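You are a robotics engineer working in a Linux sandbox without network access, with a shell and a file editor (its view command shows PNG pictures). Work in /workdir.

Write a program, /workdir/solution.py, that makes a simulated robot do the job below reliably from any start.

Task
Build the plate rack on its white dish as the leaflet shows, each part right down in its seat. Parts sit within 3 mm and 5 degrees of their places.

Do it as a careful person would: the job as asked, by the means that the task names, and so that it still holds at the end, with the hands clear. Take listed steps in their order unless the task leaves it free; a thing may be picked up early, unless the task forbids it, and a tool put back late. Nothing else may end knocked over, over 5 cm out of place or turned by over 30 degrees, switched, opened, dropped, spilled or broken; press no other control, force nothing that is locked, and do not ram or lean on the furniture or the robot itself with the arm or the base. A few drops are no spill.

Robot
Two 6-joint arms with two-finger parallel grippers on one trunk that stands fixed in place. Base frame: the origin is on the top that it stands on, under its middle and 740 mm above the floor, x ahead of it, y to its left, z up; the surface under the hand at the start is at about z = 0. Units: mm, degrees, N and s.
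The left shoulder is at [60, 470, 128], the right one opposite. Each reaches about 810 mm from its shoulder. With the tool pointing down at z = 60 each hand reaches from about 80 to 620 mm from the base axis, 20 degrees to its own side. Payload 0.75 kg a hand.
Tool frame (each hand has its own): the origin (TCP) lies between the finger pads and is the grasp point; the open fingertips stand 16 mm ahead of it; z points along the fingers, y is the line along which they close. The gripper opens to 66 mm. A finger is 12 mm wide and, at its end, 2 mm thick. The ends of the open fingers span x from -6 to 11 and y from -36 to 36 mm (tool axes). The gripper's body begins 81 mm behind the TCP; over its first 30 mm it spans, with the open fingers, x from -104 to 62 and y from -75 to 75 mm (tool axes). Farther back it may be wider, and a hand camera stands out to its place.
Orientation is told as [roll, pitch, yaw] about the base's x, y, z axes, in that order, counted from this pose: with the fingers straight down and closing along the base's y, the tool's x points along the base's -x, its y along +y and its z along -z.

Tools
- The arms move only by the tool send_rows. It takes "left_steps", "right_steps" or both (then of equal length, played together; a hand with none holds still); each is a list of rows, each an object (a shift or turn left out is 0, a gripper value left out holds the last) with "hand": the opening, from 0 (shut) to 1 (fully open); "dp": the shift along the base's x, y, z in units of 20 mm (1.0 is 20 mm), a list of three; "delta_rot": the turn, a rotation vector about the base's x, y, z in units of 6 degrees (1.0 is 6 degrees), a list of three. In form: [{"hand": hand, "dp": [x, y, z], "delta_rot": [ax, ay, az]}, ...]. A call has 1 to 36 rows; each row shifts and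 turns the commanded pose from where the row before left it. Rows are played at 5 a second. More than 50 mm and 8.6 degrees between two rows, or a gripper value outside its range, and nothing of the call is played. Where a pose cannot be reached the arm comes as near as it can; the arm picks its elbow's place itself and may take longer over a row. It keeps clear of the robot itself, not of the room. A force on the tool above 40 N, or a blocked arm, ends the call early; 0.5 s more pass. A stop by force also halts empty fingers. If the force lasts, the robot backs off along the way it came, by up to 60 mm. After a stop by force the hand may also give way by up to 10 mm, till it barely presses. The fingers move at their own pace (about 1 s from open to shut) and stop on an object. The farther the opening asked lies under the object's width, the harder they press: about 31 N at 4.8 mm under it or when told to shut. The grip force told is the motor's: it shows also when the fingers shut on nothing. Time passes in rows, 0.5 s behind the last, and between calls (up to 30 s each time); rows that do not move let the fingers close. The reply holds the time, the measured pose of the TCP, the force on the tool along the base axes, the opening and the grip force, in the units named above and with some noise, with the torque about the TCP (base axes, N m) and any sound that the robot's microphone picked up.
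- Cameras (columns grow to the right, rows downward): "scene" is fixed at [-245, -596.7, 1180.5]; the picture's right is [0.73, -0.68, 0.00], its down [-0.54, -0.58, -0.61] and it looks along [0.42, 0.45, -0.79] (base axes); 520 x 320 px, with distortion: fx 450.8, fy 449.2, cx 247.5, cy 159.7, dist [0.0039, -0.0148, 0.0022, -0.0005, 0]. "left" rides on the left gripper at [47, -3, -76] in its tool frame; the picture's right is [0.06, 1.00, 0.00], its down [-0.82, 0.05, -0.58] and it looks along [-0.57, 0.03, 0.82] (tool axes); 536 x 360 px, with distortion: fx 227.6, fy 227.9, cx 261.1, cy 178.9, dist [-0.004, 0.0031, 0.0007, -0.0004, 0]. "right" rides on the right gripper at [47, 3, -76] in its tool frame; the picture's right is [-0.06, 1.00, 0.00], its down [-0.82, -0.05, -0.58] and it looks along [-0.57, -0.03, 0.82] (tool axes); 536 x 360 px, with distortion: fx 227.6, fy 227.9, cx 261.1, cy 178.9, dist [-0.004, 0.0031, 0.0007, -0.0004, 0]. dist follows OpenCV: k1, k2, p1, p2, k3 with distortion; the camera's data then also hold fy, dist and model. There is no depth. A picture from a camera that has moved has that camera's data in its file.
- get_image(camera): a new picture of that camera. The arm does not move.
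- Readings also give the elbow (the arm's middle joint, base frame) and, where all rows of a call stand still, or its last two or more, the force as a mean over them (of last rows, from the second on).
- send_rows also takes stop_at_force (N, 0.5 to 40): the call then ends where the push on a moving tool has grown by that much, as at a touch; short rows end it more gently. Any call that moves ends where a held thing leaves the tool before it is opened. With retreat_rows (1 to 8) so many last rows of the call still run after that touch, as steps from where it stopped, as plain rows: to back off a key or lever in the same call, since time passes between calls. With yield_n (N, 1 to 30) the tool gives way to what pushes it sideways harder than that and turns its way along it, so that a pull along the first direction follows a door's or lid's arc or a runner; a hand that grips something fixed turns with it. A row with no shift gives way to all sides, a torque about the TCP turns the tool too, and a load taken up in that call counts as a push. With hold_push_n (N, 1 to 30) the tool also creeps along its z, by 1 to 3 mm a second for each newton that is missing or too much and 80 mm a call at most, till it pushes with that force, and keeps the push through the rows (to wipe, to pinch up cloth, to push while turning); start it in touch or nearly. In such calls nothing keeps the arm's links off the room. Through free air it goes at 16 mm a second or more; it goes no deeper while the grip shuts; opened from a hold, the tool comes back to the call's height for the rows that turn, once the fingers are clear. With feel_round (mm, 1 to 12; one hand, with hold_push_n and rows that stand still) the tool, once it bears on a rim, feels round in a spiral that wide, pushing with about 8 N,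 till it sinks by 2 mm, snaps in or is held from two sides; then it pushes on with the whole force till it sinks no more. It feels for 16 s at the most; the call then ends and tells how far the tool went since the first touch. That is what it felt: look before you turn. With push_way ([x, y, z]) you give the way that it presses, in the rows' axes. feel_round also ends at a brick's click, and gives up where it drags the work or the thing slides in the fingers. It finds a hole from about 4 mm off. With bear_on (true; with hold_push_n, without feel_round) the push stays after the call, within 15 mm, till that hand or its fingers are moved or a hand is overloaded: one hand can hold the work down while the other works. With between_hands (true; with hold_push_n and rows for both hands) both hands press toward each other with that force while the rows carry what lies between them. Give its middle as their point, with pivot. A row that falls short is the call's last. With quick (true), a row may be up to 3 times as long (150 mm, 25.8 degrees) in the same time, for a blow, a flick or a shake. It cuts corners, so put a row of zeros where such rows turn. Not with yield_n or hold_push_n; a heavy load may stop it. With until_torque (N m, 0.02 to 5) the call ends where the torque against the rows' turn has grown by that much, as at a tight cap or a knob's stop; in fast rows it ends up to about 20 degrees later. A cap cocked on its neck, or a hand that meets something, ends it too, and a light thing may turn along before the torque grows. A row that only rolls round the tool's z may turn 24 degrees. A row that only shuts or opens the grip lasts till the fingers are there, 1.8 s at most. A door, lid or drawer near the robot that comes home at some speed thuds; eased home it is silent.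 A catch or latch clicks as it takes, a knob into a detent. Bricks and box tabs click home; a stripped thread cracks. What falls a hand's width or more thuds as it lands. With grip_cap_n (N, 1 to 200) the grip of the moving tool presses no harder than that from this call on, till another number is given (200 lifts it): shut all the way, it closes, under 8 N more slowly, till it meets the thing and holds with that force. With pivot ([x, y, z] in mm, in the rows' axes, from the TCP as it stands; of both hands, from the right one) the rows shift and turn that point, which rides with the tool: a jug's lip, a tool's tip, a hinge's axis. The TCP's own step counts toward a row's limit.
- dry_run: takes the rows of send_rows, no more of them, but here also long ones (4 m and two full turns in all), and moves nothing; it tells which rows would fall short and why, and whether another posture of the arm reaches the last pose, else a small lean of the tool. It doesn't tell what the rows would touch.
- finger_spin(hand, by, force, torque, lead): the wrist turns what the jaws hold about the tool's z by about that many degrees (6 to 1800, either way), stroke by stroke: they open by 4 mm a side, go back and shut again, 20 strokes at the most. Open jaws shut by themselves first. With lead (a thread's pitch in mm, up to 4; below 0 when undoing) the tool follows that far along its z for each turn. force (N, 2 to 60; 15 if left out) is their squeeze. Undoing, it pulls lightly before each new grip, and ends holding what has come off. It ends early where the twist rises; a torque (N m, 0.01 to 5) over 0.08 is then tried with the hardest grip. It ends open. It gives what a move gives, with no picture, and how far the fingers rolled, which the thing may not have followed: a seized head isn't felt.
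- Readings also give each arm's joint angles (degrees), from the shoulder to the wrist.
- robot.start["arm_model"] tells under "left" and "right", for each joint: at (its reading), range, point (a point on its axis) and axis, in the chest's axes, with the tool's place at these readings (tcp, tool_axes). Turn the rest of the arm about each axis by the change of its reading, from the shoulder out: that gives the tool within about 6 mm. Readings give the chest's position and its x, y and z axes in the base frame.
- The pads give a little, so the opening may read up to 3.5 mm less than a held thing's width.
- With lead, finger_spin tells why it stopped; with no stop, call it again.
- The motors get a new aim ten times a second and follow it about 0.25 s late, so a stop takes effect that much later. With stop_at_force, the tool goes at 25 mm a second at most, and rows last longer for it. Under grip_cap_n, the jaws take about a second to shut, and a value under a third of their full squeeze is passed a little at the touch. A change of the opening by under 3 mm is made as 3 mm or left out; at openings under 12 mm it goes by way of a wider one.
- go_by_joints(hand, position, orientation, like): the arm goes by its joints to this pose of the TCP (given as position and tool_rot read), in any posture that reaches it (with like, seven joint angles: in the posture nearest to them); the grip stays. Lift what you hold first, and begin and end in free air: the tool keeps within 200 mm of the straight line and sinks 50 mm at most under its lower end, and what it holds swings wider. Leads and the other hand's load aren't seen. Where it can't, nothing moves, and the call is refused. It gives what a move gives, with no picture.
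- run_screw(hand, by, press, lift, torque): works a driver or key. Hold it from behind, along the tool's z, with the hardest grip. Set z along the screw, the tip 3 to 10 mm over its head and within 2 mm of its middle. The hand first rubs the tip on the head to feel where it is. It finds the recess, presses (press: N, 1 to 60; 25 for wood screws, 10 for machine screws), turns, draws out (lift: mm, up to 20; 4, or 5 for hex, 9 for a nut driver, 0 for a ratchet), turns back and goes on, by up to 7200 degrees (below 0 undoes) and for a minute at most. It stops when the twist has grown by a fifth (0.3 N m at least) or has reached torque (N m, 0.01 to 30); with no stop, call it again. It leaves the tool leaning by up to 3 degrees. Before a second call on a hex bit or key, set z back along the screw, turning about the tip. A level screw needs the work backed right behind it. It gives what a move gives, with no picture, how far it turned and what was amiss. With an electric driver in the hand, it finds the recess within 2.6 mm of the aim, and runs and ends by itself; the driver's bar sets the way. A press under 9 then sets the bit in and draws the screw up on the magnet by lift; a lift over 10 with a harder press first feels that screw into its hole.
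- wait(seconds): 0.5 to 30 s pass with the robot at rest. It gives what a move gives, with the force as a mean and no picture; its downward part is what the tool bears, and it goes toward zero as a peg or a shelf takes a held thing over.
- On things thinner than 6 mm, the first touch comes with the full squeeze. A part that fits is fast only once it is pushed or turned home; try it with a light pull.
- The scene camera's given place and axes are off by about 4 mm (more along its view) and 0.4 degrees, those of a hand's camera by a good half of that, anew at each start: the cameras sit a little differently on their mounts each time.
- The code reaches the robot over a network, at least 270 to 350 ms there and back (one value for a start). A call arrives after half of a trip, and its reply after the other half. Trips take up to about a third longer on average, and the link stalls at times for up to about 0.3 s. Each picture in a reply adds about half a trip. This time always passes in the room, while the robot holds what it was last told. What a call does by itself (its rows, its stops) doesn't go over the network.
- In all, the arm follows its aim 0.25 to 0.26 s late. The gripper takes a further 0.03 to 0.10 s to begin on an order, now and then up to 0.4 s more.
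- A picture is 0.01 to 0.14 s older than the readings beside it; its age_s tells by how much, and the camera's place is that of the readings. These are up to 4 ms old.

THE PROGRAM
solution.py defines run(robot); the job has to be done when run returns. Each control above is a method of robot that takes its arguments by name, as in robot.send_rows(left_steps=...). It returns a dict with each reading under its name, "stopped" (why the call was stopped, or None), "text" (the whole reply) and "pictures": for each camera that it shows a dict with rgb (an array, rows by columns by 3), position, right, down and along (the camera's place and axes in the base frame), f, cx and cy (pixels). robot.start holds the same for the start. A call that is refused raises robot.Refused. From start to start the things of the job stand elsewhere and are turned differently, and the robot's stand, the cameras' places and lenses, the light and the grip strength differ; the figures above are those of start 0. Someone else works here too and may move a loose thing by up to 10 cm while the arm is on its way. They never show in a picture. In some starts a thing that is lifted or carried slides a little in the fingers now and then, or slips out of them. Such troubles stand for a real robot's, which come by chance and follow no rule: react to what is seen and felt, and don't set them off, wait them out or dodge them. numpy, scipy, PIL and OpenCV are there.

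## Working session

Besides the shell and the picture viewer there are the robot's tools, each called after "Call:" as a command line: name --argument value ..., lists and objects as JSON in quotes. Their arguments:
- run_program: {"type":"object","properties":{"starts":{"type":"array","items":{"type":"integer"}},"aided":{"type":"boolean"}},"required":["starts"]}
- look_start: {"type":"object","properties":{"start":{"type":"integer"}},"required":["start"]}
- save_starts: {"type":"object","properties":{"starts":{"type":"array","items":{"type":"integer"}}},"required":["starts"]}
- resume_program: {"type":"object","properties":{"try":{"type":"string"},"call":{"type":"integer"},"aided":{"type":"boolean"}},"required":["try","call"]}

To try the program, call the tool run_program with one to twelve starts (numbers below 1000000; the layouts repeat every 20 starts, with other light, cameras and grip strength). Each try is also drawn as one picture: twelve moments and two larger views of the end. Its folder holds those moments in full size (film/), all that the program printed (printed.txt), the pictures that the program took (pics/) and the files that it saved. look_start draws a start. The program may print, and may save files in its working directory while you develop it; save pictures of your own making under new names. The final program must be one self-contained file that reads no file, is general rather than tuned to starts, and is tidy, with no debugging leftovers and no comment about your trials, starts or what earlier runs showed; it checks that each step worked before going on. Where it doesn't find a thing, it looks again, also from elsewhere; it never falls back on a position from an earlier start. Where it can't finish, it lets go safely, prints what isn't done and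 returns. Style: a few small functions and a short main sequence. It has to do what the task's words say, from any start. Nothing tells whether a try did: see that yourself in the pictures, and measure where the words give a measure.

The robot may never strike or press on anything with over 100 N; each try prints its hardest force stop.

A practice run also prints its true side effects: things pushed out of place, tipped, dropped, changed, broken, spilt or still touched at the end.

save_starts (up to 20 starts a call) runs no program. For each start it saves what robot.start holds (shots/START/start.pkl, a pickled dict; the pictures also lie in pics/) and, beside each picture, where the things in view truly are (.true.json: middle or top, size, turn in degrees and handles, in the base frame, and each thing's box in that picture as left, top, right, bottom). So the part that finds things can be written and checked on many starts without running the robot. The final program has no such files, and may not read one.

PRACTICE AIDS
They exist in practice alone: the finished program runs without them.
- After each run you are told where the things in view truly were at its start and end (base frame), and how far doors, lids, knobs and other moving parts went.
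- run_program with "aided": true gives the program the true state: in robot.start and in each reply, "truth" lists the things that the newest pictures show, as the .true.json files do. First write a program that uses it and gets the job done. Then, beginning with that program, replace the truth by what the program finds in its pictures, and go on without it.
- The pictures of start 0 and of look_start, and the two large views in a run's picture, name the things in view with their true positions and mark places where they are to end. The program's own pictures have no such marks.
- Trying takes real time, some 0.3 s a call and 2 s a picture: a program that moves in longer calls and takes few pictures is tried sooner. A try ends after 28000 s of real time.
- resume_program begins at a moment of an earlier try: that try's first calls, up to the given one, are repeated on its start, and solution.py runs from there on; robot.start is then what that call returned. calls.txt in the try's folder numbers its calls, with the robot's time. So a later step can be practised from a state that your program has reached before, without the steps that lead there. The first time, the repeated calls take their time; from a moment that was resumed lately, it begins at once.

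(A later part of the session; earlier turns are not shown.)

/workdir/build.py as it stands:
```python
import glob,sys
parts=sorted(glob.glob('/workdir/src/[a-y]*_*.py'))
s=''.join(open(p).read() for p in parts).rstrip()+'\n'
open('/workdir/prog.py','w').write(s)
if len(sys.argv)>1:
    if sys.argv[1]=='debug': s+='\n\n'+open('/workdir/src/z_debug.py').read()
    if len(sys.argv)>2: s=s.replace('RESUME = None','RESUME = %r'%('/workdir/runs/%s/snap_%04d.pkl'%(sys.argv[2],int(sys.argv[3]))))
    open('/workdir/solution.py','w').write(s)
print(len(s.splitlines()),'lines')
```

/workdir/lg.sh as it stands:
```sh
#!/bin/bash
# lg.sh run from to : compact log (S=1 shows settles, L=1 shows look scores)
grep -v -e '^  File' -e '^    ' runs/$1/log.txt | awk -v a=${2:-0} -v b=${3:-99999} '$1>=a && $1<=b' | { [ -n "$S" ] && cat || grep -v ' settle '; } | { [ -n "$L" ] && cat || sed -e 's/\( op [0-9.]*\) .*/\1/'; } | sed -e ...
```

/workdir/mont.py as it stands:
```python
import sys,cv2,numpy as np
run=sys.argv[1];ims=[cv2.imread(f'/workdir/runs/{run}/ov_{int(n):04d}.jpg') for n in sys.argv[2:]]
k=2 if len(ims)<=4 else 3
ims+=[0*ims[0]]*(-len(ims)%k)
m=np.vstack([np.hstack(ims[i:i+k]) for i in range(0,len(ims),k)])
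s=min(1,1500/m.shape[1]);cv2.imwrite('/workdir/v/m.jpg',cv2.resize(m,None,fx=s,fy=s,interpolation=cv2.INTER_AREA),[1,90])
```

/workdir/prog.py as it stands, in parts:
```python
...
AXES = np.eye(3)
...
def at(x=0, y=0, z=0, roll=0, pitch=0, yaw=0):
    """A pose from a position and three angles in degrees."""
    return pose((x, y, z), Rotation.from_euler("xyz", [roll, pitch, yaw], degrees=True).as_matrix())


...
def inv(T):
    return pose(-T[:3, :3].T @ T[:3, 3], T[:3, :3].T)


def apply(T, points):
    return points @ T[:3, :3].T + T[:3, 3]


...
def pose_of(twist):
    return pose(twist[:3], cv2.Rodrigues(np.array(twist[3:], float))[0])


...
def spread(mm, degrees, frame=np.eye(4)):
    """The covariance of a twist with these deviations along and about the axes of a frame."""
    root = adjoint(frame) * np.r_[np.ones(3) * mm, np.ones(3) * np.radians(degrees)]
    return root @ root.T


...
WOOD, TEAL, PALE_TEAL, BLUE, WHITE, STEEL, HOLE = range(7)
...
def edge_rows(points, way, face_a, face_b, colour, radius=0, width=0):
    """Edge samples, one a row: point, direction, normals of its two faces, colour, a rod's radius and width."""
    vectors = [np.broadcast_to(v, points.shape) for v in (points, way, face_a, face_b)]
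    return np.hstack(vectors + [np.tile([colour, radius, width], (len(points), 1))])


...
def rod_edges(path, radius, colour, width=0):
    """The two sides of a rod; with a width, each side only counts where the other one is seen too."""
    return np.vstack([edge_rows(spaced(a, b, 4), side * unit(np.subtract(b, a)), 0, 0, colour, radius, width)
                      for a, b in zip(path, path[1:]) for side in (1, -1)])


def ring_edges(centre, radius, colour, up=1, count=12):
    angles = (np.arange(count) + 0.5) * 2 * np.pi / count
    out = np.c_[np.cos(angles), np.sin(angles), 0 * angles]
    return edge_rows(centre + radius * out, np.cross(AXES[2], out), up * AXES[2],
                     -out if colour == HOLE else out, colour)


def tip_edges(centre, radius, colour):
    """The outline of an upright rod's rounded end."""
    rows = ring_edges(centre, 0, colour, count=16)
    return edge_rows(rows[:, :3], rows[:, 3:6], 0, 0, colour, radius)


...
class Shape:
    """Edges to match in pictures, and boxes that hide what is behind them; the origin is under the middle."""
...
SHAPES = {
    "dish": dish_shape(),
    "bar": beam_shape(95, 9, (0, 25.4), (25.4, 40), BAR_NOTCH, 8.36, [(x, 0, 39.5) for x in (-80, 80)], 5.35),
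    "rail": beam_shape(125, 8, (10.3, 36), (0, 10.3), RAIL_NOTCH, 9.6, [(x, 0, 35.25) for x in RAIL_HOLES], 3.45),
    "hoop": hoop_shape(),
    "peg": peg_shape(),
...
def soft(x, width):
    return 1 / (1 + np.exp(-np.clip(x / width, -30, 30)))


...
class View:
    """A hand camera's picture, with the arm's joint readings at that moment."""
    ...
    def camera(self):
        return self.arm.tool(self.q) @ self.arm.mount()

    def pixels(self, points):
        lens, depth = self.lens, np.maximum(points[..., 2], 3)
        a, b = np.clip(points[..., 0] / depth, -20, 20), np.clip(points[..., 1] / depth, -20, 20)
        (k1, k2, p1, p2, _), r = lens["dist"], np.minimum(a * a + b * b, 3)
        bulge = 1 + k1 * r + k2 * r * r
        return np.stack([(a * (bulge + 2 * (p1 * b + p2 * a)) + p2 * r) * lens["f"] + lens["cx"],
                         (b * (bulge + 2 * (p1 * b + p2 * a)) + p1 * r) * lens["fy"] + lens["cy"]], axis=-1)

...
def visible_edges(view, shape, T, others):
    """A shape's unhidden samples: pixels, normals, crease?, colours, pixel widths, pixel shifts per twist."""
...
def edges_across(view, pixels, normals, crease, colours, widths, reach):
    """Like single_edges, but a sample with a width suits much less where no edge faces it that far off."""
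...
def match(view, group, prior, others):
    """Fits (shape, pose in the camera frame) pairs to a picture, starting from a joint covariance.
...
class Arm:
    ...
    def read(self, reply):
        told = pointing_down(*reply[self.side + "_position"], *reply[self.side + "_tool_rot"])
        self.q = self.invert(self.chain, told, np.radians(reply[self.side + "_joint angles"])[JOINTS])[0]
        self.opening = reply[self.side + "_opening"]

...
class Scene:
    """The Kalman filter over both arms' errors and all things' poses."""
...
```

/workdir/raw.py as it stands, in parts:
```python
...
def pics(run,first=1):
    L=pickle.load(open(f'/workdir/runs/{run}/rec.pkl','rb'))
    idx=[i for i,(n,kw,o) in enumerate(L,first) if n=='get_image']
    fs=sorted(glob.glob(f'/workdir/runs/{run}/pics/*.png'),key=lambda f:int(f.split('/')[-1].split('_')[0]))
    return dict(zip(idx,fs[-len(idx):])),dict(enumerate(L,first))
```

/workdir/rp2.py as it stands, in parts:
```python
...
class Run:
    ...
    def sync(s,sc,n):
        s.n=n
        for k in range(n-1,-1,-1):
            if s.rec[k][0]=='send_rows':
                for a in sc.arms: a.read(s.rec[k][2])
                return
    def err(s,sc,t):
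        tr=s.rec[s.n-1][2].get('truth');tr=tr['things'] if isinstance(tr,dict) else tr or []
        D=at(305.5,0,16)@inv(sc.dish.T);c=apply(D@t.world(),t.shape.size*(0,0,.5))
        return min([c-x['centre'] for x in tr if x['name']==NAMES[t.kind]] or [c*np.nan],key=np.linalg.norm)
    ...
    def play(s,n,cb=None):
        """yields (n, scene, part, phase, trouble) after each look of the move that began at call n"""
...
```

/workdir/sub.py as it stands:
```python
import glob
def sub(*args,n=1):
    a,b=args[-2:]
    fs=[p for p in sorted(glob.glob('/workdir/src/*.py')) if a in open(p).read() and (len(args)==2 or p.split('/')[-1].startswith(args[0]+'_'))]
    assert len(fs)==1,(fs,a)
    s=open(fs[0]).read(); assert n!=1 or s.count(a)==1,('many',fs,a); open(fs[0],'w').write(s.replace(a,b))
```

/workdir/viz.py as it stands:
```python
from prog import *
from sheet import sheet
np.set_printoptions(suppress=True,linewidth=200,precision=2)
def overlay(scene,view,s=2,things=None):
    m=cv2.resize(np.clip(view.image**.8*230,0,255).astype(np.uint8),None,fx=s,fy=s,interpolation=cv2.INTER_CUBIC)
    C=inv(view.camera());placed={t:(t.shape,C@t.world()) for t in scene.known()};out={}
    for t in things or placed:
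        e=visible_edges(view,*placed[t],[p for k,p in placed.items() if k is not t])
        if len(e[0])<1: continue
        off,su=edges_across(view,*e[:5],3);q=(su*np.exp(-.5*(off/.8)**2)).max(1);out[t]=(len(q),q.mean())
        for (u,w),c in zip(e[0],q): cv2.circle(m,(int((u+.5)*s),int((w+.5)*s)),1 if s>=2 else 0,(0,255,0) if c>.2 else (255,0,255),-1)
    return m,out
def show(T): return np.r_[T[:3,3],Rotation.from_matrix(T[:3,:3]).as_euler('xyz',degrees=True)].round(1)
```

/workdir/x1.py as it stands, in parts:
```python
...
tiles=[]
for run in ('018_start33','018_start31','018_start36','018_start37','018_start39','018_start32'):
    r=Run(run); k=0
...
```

```bash
cd /workdir && export OMP_NUM_THREADS=1; cat > x3.py <<'E'
from rp2 import *
rows=[]
for run,ks in (('018_start27',(2,)),('018_start28',(1,)),('018_start31',(3,)),('018_start32',(2,)),('018_start33',(4,)),('018_start34',(3,)),('018_start36',(5,)),('018_start37',(6,)),('018_start38',(2,)),('018_start39',(6,))):
    r=Run(run); k=0
    for i,l in enumerate(r.log):
        if '> lift' in l:
            n=[int(x[:4]) for x in r.log[i:i+60] if ' look ' in x][:5]
            if n and any(kd=='hoop' and h for kd,T,h,ip,_ in r.ds[n[0]]['things']):
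                k+=1
                if k in ks:
                    t=[]
                    for m in n:
                        e=r.ds[m]; im=cv2.imread(r.pics[m]).astype(float)/e['white'][::-1]; 
                        v=View.__new__(View); v.lens=e['lens']; T=[T for kd,T,h,ip,_ in e['things'] if h][0]
                        P=v.pixels(apply(inv(e['tool']@e['mount'])@T,np.array([(-46,0,3),(46,0,3.)]))); u,w=P[np.argmin(P[:,1])]
                        s=7; M=np.array([[s,0,-s*(u-30)],[0,s,-s*(w-9.5)]])
                        c=cv2.warpAffine(np.clip(im**.8*230,0,255).astype(np.uint8),M,(48*s,19*s),flags=cv2.INTER_CUBIC)
                        cv2.circle(c,(30*s,int(9.5*s)),1,(0,0,255),-1); cv2.putText(c,f'{run[-2:]}:{m}',(2,14),0,.5,(0,255,255),1); t.append(c)
                    rows.append(np.hstack(t))
cv2.imwrite('v/m.jpg',np.vstack(rows),[1,92])
E
python x3.py
```

```text
(no output)
```

View /workdir/v/m.jpg

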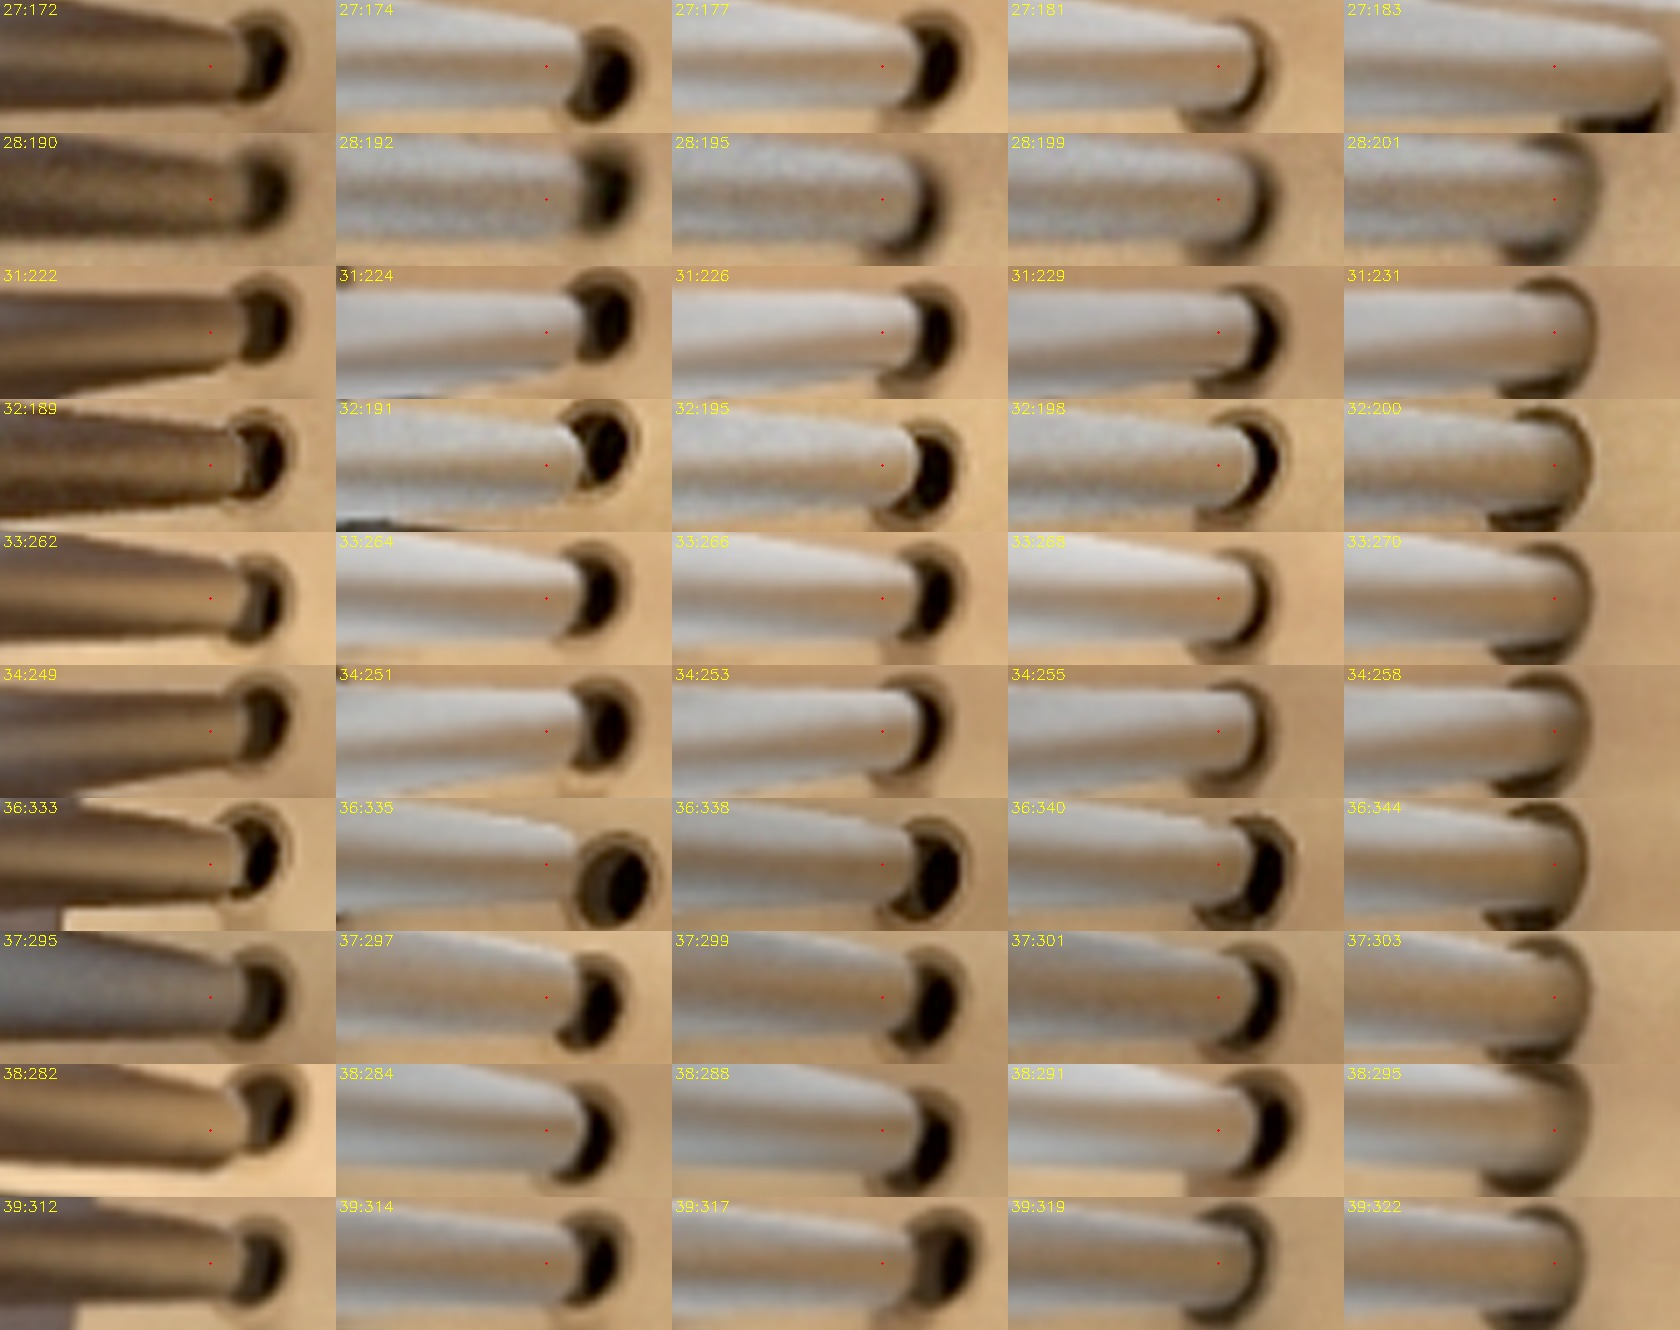

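```bash
cd /workdir && export OMP_NUM_THREADS=1; cp -r src old/src_f; cat > x4.py <<'E'
"""hoop benchmark: grades of standing hoops (true) and decoys"""
from rp2 import *
class A:
    def __init__(s,e): s.e=e; s.q=None; s.white=e['white']; s.opening=e['opening']
    def mount(s): return s.e['mount']
    def tool(s,q=None): return s.e['tool']
def view_of(r,n):
    e=r.ds[n]; p=dict(e['lens']); p['rgb']=cv2.imread(r.pics[n])[:,:,::-1].copy(); return View(p,A(e))
if __name__=='__main__':
  res={}
  for run in sys.argv[1:]:
    r=Run('018_start'+run); k=0
    for n,e in sorted(r.ds.items()):
        part=[(T,h) for kd,T,h,ip,_ in e['things'] if ip and kd=='hoop']
        if not part or part[0][1] or (run=='28' and n>262) or (run=='24' and n>270): continue
        k+=1
        if e['shift']==.3 and k%2: continue
        v=view_of(r,n); C=inv(v.camera()); T=part[0][0]
        others=[(SHAPES[kd],C@U) for kd,U,h,ip,_ in e['things'] if not ip]
        dish=[U for kd,U,*_ in e['things'] if kd=='dish'][0]; loc=inv(dish)@T
        where='stand' if loc[1,3]>190 else 'rack'
        T0=at(*T[:3,3],yaw=np.degrees(np.arctan2(T[1,0],T[0,0]))) if where=='stand' else T
        first_=where=='stand' and loc[1,3]<240
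        key=(where+('1' if first_ else ''),e['shift'])
        tw,_,g,c=match(v,[(SHAPES['hoop'],C@T0)],spread((.9,.8,1),(2.6,1.3,.6)),others)
        top=(T0@pose_of(tw)@at(z=96)-T0@at(z=96))[:3,3]
        dec=[match(v,[(SHAPES['hoop'],C@at(y=d)@T0)],spread((.9,.8,1),(2.6,1.3,.6)),others)[2][0] for d in (-15,15)]
        res.setdefault(key,[]).append((g[0],c[0],abs(top[1]),max(dec)))
  for key in sorted(res):
    a=np.array(res[key]); f=lambda x,p:' '.join('%.2f'%y for y in np.percentile(x,p))
    print(key,len(a),'grade',f(a[:,0],[0,10,50]),'n %d'%np.median(a[:,1]),'dy',f(a[:,2],[50,90,100]),'decoy',f(a[:,3],[50,90,100]))
E
time python x4.py 24 28 31 32 33 34 36 39
```

```text
('rack', 0) 68 grade 0.28 0.31 0.35 n 61 dy 0.22 0.33 0.46 decoy 0.30 0.33 0.48
('rack', 0.3) 25 grade 0.32 0.34 0.37 n 54 dy 0.05 0.30 0.41 decoy 0.29 0.35 0.36
('rack', 2) 25 grade 0.24 0.30 0.34 n 62 dy 0.15 0.35 0.60 decoy 0.29 0.37 0.43
('stand', 0.3) 37 grade 0.29 0.36 0.39 n 53 dy 0.43 0.88 1.29 decoy 0.34 0.40 0.42
('stand', 2) 37 grade 0.28 0.34 0.36 n 60 dy 0.40 0.91 1.02 decoy 0.34 0.38 0.40
('stand1', 0.3) 7 grade 0.30 0.34 0.39 n 46 dy 0.65 0.98 1.12 decoy 0.30 0.42 0.47
('stand1', 2) 7 grade 0.22 0.24 0.28 n 63 dy 4.16 5.13 5.36 decoy 0.27 0.35 0.36
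real	0m26.833s
user	0m26.407s
sys	0m0.232s
```

```bash
cd /workdir && export OMP_NUM_THREADS=1; sed -i 's/dec=\[match(v,\[(SHAPES\[.hoop.\],C@at(y=d)@T0)\],spread((.9,.8,1),(2.6,1.3,.6)),others)/dec=[match(v,[(SHAPES["hoop"],C@at(y=d)@T0)],spread((.9,.8,1),(.8,1.3,.6)),others)/' x4.py; python x4.py 24 28 31 32 33 34 36 39 > v/a.txt &
python - <<'E'
from sub import sub
sub("WOOD, TEAL, PALE_TEAL, BLUE, WHITE, STEEL, HOLE = range(7)","WOOD, TEAL, PALE_TEAL, BLUE, WHITE, GREY, MIRROR, HOLE = range(8)")
sub("""    bend = [(36 + 10 * np.sin(a), 0, 86 + 10 * np.cos(a)) for a in np.radians([0, 30, 60, 90])]
    edges = [rod_edges([(-x, y, z) for x, y, z in bend[::-1]] + bend, 2.9, STEEL, 5.8)]
""","""    \"\"\"The steel of the top looks grey, while the legs mirror what is round them.\"\"\"
    bend = [(36 + 10 * np.sin(a), 0, 86 + 10 * np.cos(a)) for a in np.radians([0, 30, 60, 90])]
    edges = [rod_edges([(-x, y, z) for x, y, z in bend[::-1]] + bend, 2.9, GREY, 5.8)]
""")
sub("edges += [rod_edges([(x, 0, 86), (x, 0, 3)], 2.9, STEEL), tip_edges((x, 0, 3), 2.9, STEEL)]","edges += [rod_edges([(x, 0, 86), (x, 0, 3)], 2.9, MIRROR), tip_edges((x, 0, 3), 2.9, MIRROR)]")
sub("""    white = np.maximum(soft(image.min(axis=2) - 0.42, 0.05) * (1 - wood), 0.8 * neutral * soft(green - 0.18, 0.03))
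    steel = 0.62 + 0.38 * neutral * soft(green - 0.25, 0.04)
    return np.array([wood, teal, pale_teal, frame, white, steel, wood], np.float32)""","""    grey = neutral * soft(green - 0.18, 0.03)
    white = np.maximum(soft(image.min(axis=2) - 0.42, 0.05) * (1 - wood), 0.8 * grey)
    mirror = 0.62 * soft(red - 0.12, 0.025) * (1 - grey) + grey
    return np.array([wood, teal, pale_teal, frame, white, grey, mirror, wood], np.float32)""")
sub("edges[:, 12] == STEEL","edges[:, 12] == MIRROR")
E
sleep 3; python build.py; python x4.py 24 28 31 32 33 34 36 39; wait; cat v/a.txt
```

```text
1557 lines
('rack', 0) 68 grade 0.27 0.30 0.33 n 61 dy 0.23 0.36 0.47 decoy 0.11 0.23 0.25
('rack', 0.3) 25 grade 0.30 0.32 0.35 n 54 dy 0.09 0.33 0.44 decoy 0.11 0.20 0.25
('rack', 2) 25 grade 0.24 0.29 0.33 n 62 dy 0.17 0.37 0.49 decoy 0.11 0.21 0.23
('stand', 0.3) 37 grade 0.33 0.40 0.43 n 53 dy 0.42 0.87 1.34 decoy 0.09 0.10 0.11
('stand', 2) 37 grade 0.29 0.37 0.40 n 60 dy 0.41 0.93 1.03 decoy 0.07 0.10 0.11
('stand1', 0.3) 7 grade 0.35 0.37 0.44 n 47 dy 0.73 1.02 1.13 decoy 0.15 0.17 0.17
('stand1', 2) 7 grade 0.25 0.26 0.29 n 60 dy 1.25 4.42 4.85 decoy 0.18 0.19 0.19
('rack', 0) 68 grade 0.28 0.31 0.35 n 61 dy 0.22 0.33 0.47 decoy 0.12 0.21 0.23
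('rack', 0.3) 25 grade 0.32 0.34 0.37 n 54 dy 0.05 0.30 0.41 decoy 0.13 0.20 0.25
('rack', 2) 25 grade 0.24 0.30 0.34 n 62 dy 0.16 0.36 0.60 decoy 0.13 0.20 0.22
('stand', 0.3) 37 grade 0.29 0.36 0.39 n 53 dy 0.43 0.88 1.29 decoy 0.09 0.11 0.12
('stand', 2) 37 grade 0.28 0.34 0.36 n 60 dy 0.40 0.90 1.01 decoy 0.09 0.11 0.12
('stand1', 0.3) 7 grade 0.31 0.34 0.39 n 46 dy 0.64 0.98 1.12 decoy 0.14 0.18 0.19
('stand1', 2) 7 grade 0.22 0.23 0.27 n 62 dy 4.16 5.15 5.38 decoy 0.18 0.19 0.19
```

```bash
cd /workdir && export OMP_NUM_THREADS=1; cat > x5.py <<'E'
from rp2 import *
out=[]
for run in sorted(glob.glob('runs/018_*')):
    r=Run(run[5:]); ns=sorted(r.ds)
    for l in r.log:
        if '> grasp' in l:
            n=int(l[:4]); m=max(k for k in ns if k<=n); e=r.ds[m]
            T=[T for kd,T,h,ip,_ in e['things'] if ip and kd=='hoop']
            if not T: continue
            o=r.rec[n][2]; side=e['side']
            before=[x for x in r.rec[:n] if x[0]=='send_rows'][-1][2]; atlook=[x for x in r.rec[:m] if x[0]=='send_rows'][-1][2]
            tool=e['tool'].copy(); tool[:3,3]+=np.subtract(o[side+'_position'],atlook[side+'_position'])
            top=apply(inv(tool)@T[0],np.array([0,0,96.]))
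            out.append((top[2],o[side+'_opening'],top[1],run[-2:],n))
out.sort()
print(' '.join('%.1f:%.1f'%x[:2]+('(%s/%d)'%x[3:] if x[1]<4 else '') for x in out))
E
python x5.py; grep -E "check hoop [0-9.]+ [34]\." runs/018_*/log.txt | cut -c1-100; python mont.py 018_start38 481 484
```

```text
5.0:2.8(31/289) 5.3:3.0(36/245) 5.8:2.9(32/385) 5.8:4.5 5.8:2.7(39/252) 6.0:3.0(34/288) 6.0:4.5 6.0:2.7(37/317) 6.1:4.6 6.3:4.5 6.5:4.4 6.6:2.9(32/172) 6.9:4.6 6.9:4.5 7.0:4.6 7.1:4.6 7.1:4.5 7.2:4.5 7.3:3.0(32/269) 7.4:4.6 7.4:4.5 7.4:4.5 7.5:4.6 7.5:2.8(31/246) 7.5:4.7 7.5:4.6 7.5:4.5 7.5:4.5 7.5:2.8(24/267) 7.6:4.6 7.6:4.7 7.6:4.4 7.7:4.6 7.7:4.6 7.7:4.5 7.8:4.4 7.8:4.5 7.8:4.7 7.8:4.4 7.9:2.7(37/292) 7.9:4.6 8.0:4.5 8.0:4.6 8.0:4.7 8.0:4.5 8.1:4.7 8.1:4.4 8.1:4.4 8.1:4.6 8.1:4.6 8.2:4.5 8.2:4.7 8.2:4.5 8.2:4.5 8.2:4.6 8.3:4.5 8.3:4.6 8.3:4.4 8.3:4.7 8.3:4.4 8.3:4.7 8.3:4.5 8.4:4.4 8.4:4.5 8.5:4.6 8.5:4.5 8.6:4.6 8.6:4.4 8.6:4.4 8.6:4.5 8.6:4.5 8.7:4.6 8.8:4.5 8.8:4.5 8.9:4.5 8.9:4.6 8.9:4.5 8.9:4.5 9.0:4.5 9.0:4.6 9.3:4.5 9.4:4.5 9.5:4.6 9.5:4.4 9.5:4.5 9.5:4.5 9.5:4.5 9.7:4.5 9.7:4.5 9.8:4.6 9.8:4.5 9.8:4.4 9.8:4.5 9.9:4.6
runs/018_start32/log.txt: 360   785   check hoop 1.0 4.6 4 lean 1.1
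runs/018_start33/log.txt: 356   787   check hoop 0.7 4.4 4 lean 0.7
runs/018_start34/log.txt: 387   850   check hoop 1.0 4.7 3 lean 0.8
runs/018_start36/log.txt: 428   924   check hoop 0.7 4.3 4 lean 1.0
runs/018_start38/log.txt: 484  1099   check hoop 0.7 4.3 3 lean 0.9
runs/018_start38/log.txt: 484  1099   check hoop 0.7 4.2 4 lean 0.4
runs/018_start38/log.txt: 760  1719   check hoop 0.6 3.5 3 lean 0.7[ WARN:0@0.011] global loadsave.cpp:275 findDecoder imread_('/workdir/runs/018_start38/ov_0481.jpg'): can't open/read file: check file path/integrity
Traceback (most recent call last):
  File "/workdir/mont.py", line 4, in <module>
    ims+=[0*ims[0]]*(-len(ims)%k)
          ~^~~~~~~
TypeError: unsupported operand type(s) for *: 'int' and 'NoneType'
```

```bash
cd /workdir && export OMP_NUM_THREADS=1; W=250 L=1 ./lg.sh 018_start38 475 484 | grep look; python - <<'E'
import cv2,numpy as np,glob
fs=sorted(f for f in glob.glob('/workdir/runs/018_start38/ov_04[78]*.jpg') if 475<int(f[-8:-4])<=484);print(fs)
ims=[cv2.resize(cv2.imread(f)[0:360,250:850],None,fx=1.3,fy=1.3,interpolation=cv2.INTER_CUBIC) for f in fs[:4]]
ims+=[0*ims[0]]*(4-len(ims))
cv2.imwrite('v/m.jpg',np.vstack([np.hstack(ims[:2]),np.hstack(ims[2:])]))
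E
```

```text
475 1075 look l [304.1 134.3 193.3 -154.7 -0.2 -179.4] op 65.8 dis:110/0.43 hoo:93/0.58 rai:136/0.53 bar:107/0.38 rai:85/0.51 hoo:71/0.39 hoo:58/0.38 hoo:43/0.40 hoo:62/0.30  hoop [304.7 114.8 53.8 0 0.4 -0.3] dish: [1.2 113.1 37.5 0.1 0.4 -0.4] true
477 1080 look l [301 99.9 219.5 -179.9 -20.1 -179.8] op 65.8 dis:139/0.46 hoo:214/0.60 rai:97/0.42 bar:96/0.50 rai:162/0.51 bar:49/0.70 hoo:53/0.29 hoo:46/0.35 hoo:55/0.23
479 1084 look l [271.1 8.2 221.2 179.7 -14.6 -179.7] op 65.8 dis:214/0.37 hoo:77/0.52 rai:117/0.48 bar:60/0.42 rai:130/0.45 bar:79/0.56 hoo:42/0.23 hoo:44/0.30 hoo:58/0.27 hoo:45/0.26 hoo:60/0.30
482 1095 look r [298 -98.4 220.1 -179.9 -19.5 -179.8] op 65.8 dis:333/0.41 peg:41/0.38 rai:49/0.48 bar:57/0.58 rai:87/0.47 bar:120/0.54
484 1099 look r [270.1 -10.2 219.2 -180 -15 -179.9] op 65.8 dis:245/0.40 hoo:56/0.50 rai:117/0.52 bar:60/0.43 rai:122/0.38 bar:83/0.58 hoo:55/0.35 hoo:58/0.31 hoo:57/0.29
['/workdir/runs/018_start38/ov_0477.jpg', '/workdir/runs/018_start38/ov_0479.jpg', '/workdir/runs/018_start38/ov_0482.jpg', '/workdir/runs/018_start38/ov_0484.jpg']
```

View /workdir/v/m.jpg

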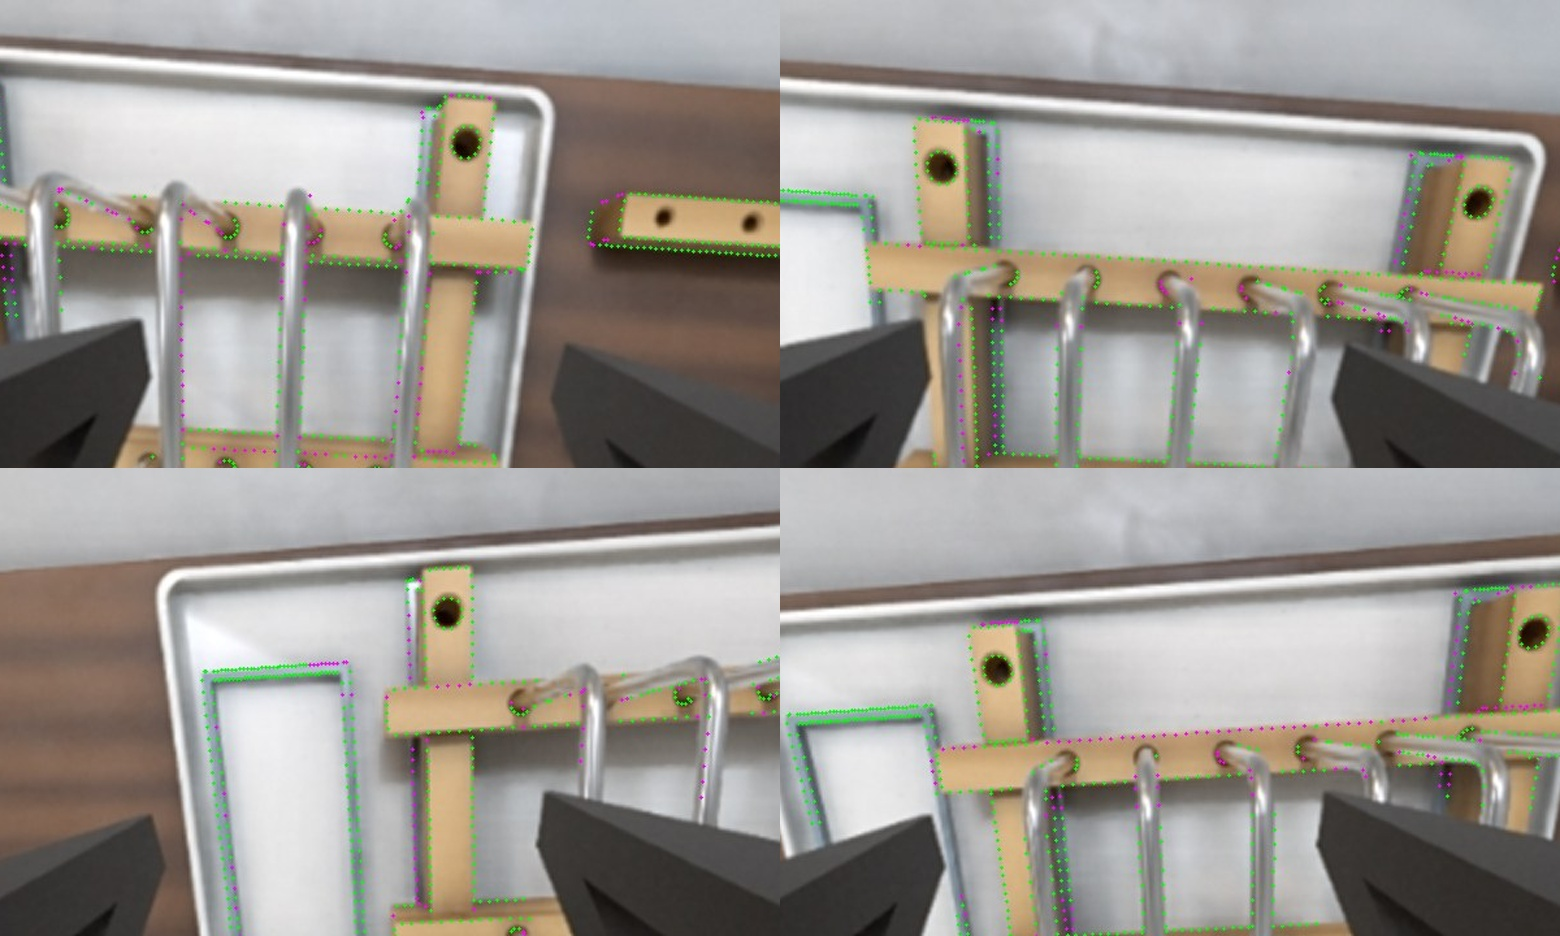

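```bash
cd /workdir && export OMP_NUM_THREADS=1; cat build.py; cat > x6.py <<'E'
from rp2 import *
out={}
for run in sorted(glob.glob('runs/018_*')):
    r=Run(run[5:]); kind=None
    for l in r.log:
        if '=== move' in l: w=l.split(); kind=w[4]; side=w[-3]
        if 'after lower' in l:
            n=int(l[:4]); b=[x for x in r.rec[:n] if x[0]=='send_rows'][-1][2]; above=float(l.split('[')[1].strip(' ]').split()[1])
            if above<5: out.setdefault(kind,[]).append((b[side+'_ft_force'][2],above))
for k,v in out.items(): print(k,' '.join('%.0f/%.1f'%x for x in sorted(v)))
E
python x6.py
```

```text
import glob,sys
parts=sorted(glob.glob('/workdir/src/[a-y]*_*.py'))
s=''.join(open(p).read() for p in parts).rstrip()+'\n'
open('/workdir/prog.py','w').write(s)
if len(sys.argv)>1:
    if sys.argv[1]=='debug': s+='\n\n'+open('/workdir/src/z_debug.py').read()
    if len(sys.argv)>2: s=s.replace('RESUME = None','RESUME = %r'%('/workdir/runs/%s/snap_%04d.pkl'%(sys.argv[2],int(sys.argv[3]))))
    open('/workdir/solution.py','w').write(s)
print(len(s.splitlines()),'lines')
bar 0/0.4 0/-0.2 0/0.1 0/-0.5 1/-0.4 1/0.8 2/-0.4 2/-0.8 3/0.7 3/-0.7 3/-0.6 3/-1.0 3/1.2 4/-0.6 5/-1.5 5/-0.2 6/-0.1 6/-0.5 6/-0.2 7/0.2 10/2.8 10/0.1 11/-1.1
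rail -1/1.4 -0/0.8 1/0.9 2/0.4 2/0.9 2/0.3 3/1.0 4/0.7 4/1.5 4/1.1 4/1.3 4/0.4 4/0.9 4/1.1 5/0.6 6/0.7 6/1.0 7/1.1 8/0.3 8/1.4 9/1.2 9/0.5 11/0.5
hoop -2/1.0 -0/0.3 0/-0.9 0/1.1 0/1.4 1/-0.5 1/0.0 1/0.1 1/0.5 1/0.1 1/-0.4 1/0.5 1/0.6 1/-0.3 1/0.6 1/-1.0 1/-0.5 1/-0.1 1/1.5 1/-0.2 1/0.9 1/1.1 1/1.7 2/0.4 2/1.4 2/-1.8 2/0.3 2/1.6 2/0.5 2/0.6 2/0.8 2/1.4 2/1.4 2/0.1 2/0.5 2/0.7 2/1.8 2/2.2 2/0.4 2/-0.2 2/-0.2 2/1.3 2/-0.3 2/0.8 3/-0.8 3/-0.3 3/0.9 3/1.4 3/0.4 3/0.8 4/1.5 6/2.1 6/3.7 7/2.3 8/1.2 9/3.0 10/4.6 10/2.4
peg -1/-1.3 -0/-0.6 0/-1.8 1/1.6 1/-0.8 1/0.7 1/1.9 1/0.3 2/0.5 2/1.8 2/2.2 2/-0.0 2/0.7 2/1.0 2/2.3 2/-0.3 2/0.5 2/-0.0 2/0.2 2/0.9 2/0.1 3/-0.8 3/0.6 3/2.2 3/-0.5 3/0.7 4/0.9 4/1.0 4/0.0 4/-0.2 4/0.1 4/1.3 5/0.1 5/1.9 5/0.6 5/1.9 5/-0.5 6/1.8 6/2.0 7/1.8 7/2.3 7/2.0 8/1.7 8/2.0 8/2.1 10/1.6 11/1.8 11/1.2
cup 2/0.2 2/0.2 5/0.9 8/0.0 11/0.3 11/0.2 13/0.2
divider 1/0.5 1/0.0 1/0.5 2/0.1 2/1.0 2/-0.2 3/0.2
```

```bash
cd /workdir && export OMP_NUM_THREADS=1; python - <<'E'
from sub import sub
sub('''def ring_edges(centre, radius, colour, up=1, count=12):
    angles = (np.arange(count) + 0.5) * 2 * np.pi / count
    out = np.c_[np.cos(angles), np.sin(angles), 0 * angles]
    return edge_rows(centre + radius * out, np.cross(AXES[2], out), up * AXES[2],
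                     -out if colour == HOLE else out, colour)
''','''def ring_edges(centre, radius, colour, slopes=(90, 180), count=12):
    """A level circle between two faces, whose normals rise from the outward way by these degrees."""
    angles = (np.arange(count) + 0.5) * 2 * np.pi / count
    out = np.c_[np.cos(angles), np.sin(angles), 0 * angles]
    faces = [np.cos(slope) * out + np.sin(slope) * AXES[2] for slope in np.radians(slopes)]
    return edge_rows(centre + radius * out, np.cross(AXES[2], out), *faces, colour)
''')
sub('''    ends = [ring_edges((0, 0, z), 4.8, PALE_TEAL, up, 20) for z, up in ((0.6, -1), (109.4, 1))]
    return Shape([rod_edges([(0, 0, 0), (0, 0, 110)], 5, PALE_TEAL)] + ends, [(-4, 4, -4, 4, 0, 110)])''',
'''    ends = [ring_edges((0, 0, 55 + up * z), radius, PALE_TEAL, up * np.array(slopes), 20)
            for up in (-1, 1) for z, radius, slopes in ((55, 3.8, (90, 45)), (53.8, 5, (45, 0)))]
    return Shape([rod_edges([(0, 0, 1), (0, 0, 109)], 5, PALE_TEAL)] + ends, [(-3.5, 3.5, -3.5, 3.5, 0, 110)])''')
E
python build.py; cat > x7.py <<'E'
"""replay of all moves of a kind; prints in-hand drift and errors"""
from rp2 import *
kind=sys.argv[1]; _fs=Scene.follow_slip; ev=[]
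def fs(sc,view,part):
    T=part.T.copy(); _fs(sc,view,part)
    if not np.allclose(T,part.T): ev.append('SLIP')
Scene.follow_slip=fs
allz=[]
for run in sys.argv[2:]:
    r=Run('018_start'+run)
    for n,k in r.moves:
        if r.log[k].split()[4]!=kind: continue
        s=''; ev.clear(); z=[]; g=[]
        for m,sc,part,phase,tr in r.play(n):
            if phase in('lift','insert') and len(z)<5:
                e=r.err(sc,part); z.append(e[2]); s+=' %d(%.1f %.1f %.1f)'%(m,*e)+''.join(ev); ev.clear()
            if tr: s+=' %d TROUBLE'%m
        if z:
            allz.append(z[:4])
            if 'SLIP' in s or 'TROU' in s or np.abs(z[:4]).max()>2.5 or os.environ.get('V'): print(run,s)
a=np.array([z for z in allz if len(z)==4]); print(len(a),'z mean',a.mean(0).round(2),'sd',a.std(0).round(2))
E
(python x7.py peg 31 32 33 34 > v/a.txt &) ; time python x7.py peg 36 37 38 39; sleep 5; cat v/a.txt
```

```text
1559 lines
24 z mean [-0.02  0.55  0.47  0.38] sd [0.91 0.48 0.55 0.52]
real	1m44.761s
user	1m40.174s
sys	0m1.578s
```

```bash
cd /workdir && export OMP_NUM_THREADS=1; sleep 10; cat v/a.txt
```

```text
33  471(-0.7 -0.4 0.9) 473(0.4 -0.6 -0.1) 475(0.0 -0.6 0.3) 477(-0.1 0.2 0.7) 482(0.2 -1.7 0.4) 486 TROUBLE
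24 z mean [-0.05  0.37  0.54  0.55] sd [0.7  0.5  0.45 0.52]
```

```bash
cd /workdir && export OMP_NUM_THREADS=1; (python x7.py hoop 24 28 31 32 33 34 36 37 39 > v/a.txt) & for k in divider cup rail bar; do echo $k; python x7.py $k 28 31 32 34 36 37 38 39; done; wait; cat v/a.txt
```

```text
divider
7 z mean [-0.36 -0.78 -0.65 -0.5 ] sd [0.81 0.76 0.55 0.72]
cup
36  641(-1.5 -0.8 -1.7)SLIP 643(-0.2 -0.4 -0.1) 645(-0.6 -0.5 -0.1) 650(-0.2 -1.3 0.2) 655(-0.4 -0.8 -0.7)
7 z mean [-0.44  0.36  0.14  0.09] sd [0.72 0.36 0.2  0.36]
rail
14 z mean [0.35 0.93 0.81 0.95] sd [0.32 0.33 0.43 0.43]
bar
31  67(0.9 -0.3 -1.5) 70(2.5 -0.9 -0.7) 73(0.7 -0.9 -1.0) 76(1.1 -0.9 -0.6)SLIP 78(1.1 -0.4 -0.6)
32  38(1.9 4.0 1.2)SLIP 40(1.1 -0.5 -0.8) 45(1.8 0.2 -1.2) 47(1.8 0.1 -0.5) 52(1.5 0.5 -1.3)
34  102(1.7 1.6 1.4)SLIP 105(-0.2 -1.2 0.2) 108(0.2 -1.4 0.0) 111(0.4 -0.5 -0.1) 114(0.8 -0.9 -0.1)
17 z mean [-0.48 -0.35 -0.65 -0.71] sd [0.88 0.47 0.44 0.59]
24  270(-0.1 -0.6 0.3) 272(0.6 -1.3 -1.0) 274(-0.1 -3.0 -0.2) 276(0.1 -2.9 -0.1) 278(0.7 -5.0 -0.8) 293 TROUBLE
31  249(-0.1 1.7 -1.2) 251(0.4 -1.9 -3.1) 254(1.0 -2.0 -2.8) 256(0.5 -1.9 -2.6) 258(0.3 -1.0 -2.8)
32  219(-0.3 2.7 0.4) 221(0.8 -0.9 -1.6) 223(0.3 -1.2 -1.9) 225(0.4 -0.7 -2.7) 228(0.2 -0.5 -2.1)
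33  192(0.2 3.9 4.9) 194(1.2 -0.3 2.5) 198(0.7 0.1 2.7) 200(0.8 -0.1 2.4) 202(0.7 0.0 2.6)
33  262(0.7 0.7 0.0) 264(0.9 -0.6 -1.6) 266(1.2 -0.9 -2.6) 268(0.6 -1.0 -1.7) 270(0.5 -1.3 -1.6)
33  287(0.2 3.1 0.0) 289(1.0 -1.3 -2.1) 291(1.6 -1.2 -2.4) 296(1.1 -1.1 -2.7) 298(1.5 -1.3 -1.8)
34  196(-0.1 2.3 2.7) 198(0.9 -0.6 -0.3) 200(1.2 -0.4 0.5) 202(0.8 -0.8 0.7) 204(0.7 0.8 0.7)
34  399(0.8 0.3 3.0) 401(0.7 0.6 3.1) 405(0.2 -0.1 3.8) 407(-0.0 0.1 3.2) 412(0.4 0.7 4.0)
36  333(-0.1 1.7 6.1) 335(0.5 0.8 4.5) 338(0.5 1.2 4.8) 340(0.2 0.8 4.3) 344(0.0 -5.6 -8.6)SLIP
37  295(-0.3 2.9 -1.6) 297(0.6 -0.8 -3.6) 299(0.6 -1.6 -3.5) 301(0.1 -1.7 -3.3) 303(-0.3 -1.5 -2.7)
39  229(-0.8 2.7 0.7) 231(0.2 -0.6 -1.8) 233(0.4 -0.1 -2.4) 236(0.5 -0.5 -2.6) 238(0.2 -0.2 -2.5)
39  312(0.3 1.1 -0.2) 314(0.3 1.7 5.1) 317(-0.3 1.4 4.3) 319(-0.3 1.3 5.0) 322(0.1 0.6 4.9)
51 z mean [ 1.12 -0.67 -0.51 -0.51] sd [1.29 1.64 1.7  1.68]
```

```bash
cd /workdir && export OMP_NUM_THREADS=1; cat > x8.py <<'E'
from x4 import *
tiles=[]
for run,n in (('36',333),('39',312),('39',314),('37',297),('33',192),('31',251)):
    r=Run('018_start'+run); e=r.ds[n]; v=view_of(r,n); C=inv(v.camera()); T=[T for kd,T,h,ip,_ in e['things'] if h][0]; s=6
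    im=cv2.resize(np.clip(v.image**.8*230,0,255).astype(np.uint8),None,fx=s,fy=s,interpolation=cv2.INTER_CUBIC)
    ed=visible_edges(v,SHAPES['hoop'],C@T,[]); off,su=edges_across(v,*ed[:5],3); q=(su*np.exp(-.5*(off/.8)**2)).max(1)
    for (u,w),c in zip(ed[0],q): cv2.circle(im,(int((u+.5)*s),int((w+.5)*s)),2,(0,255,0) if c>.2 else (255,0,255),-1)
    tiles.append(im[0:150*s,240*s:335*s])
m=np.vstack([np.hstack(tiles[:3]),np.hstack(tiles[3:])])
cv2.imwrite('v/m.jpg',cv2.resize(m,None,fx=.85,fy=.85,interpolation=cv2.INTER_AREA)[:,:,::-1])
E
python x8.py
```

```text
(no output)
```

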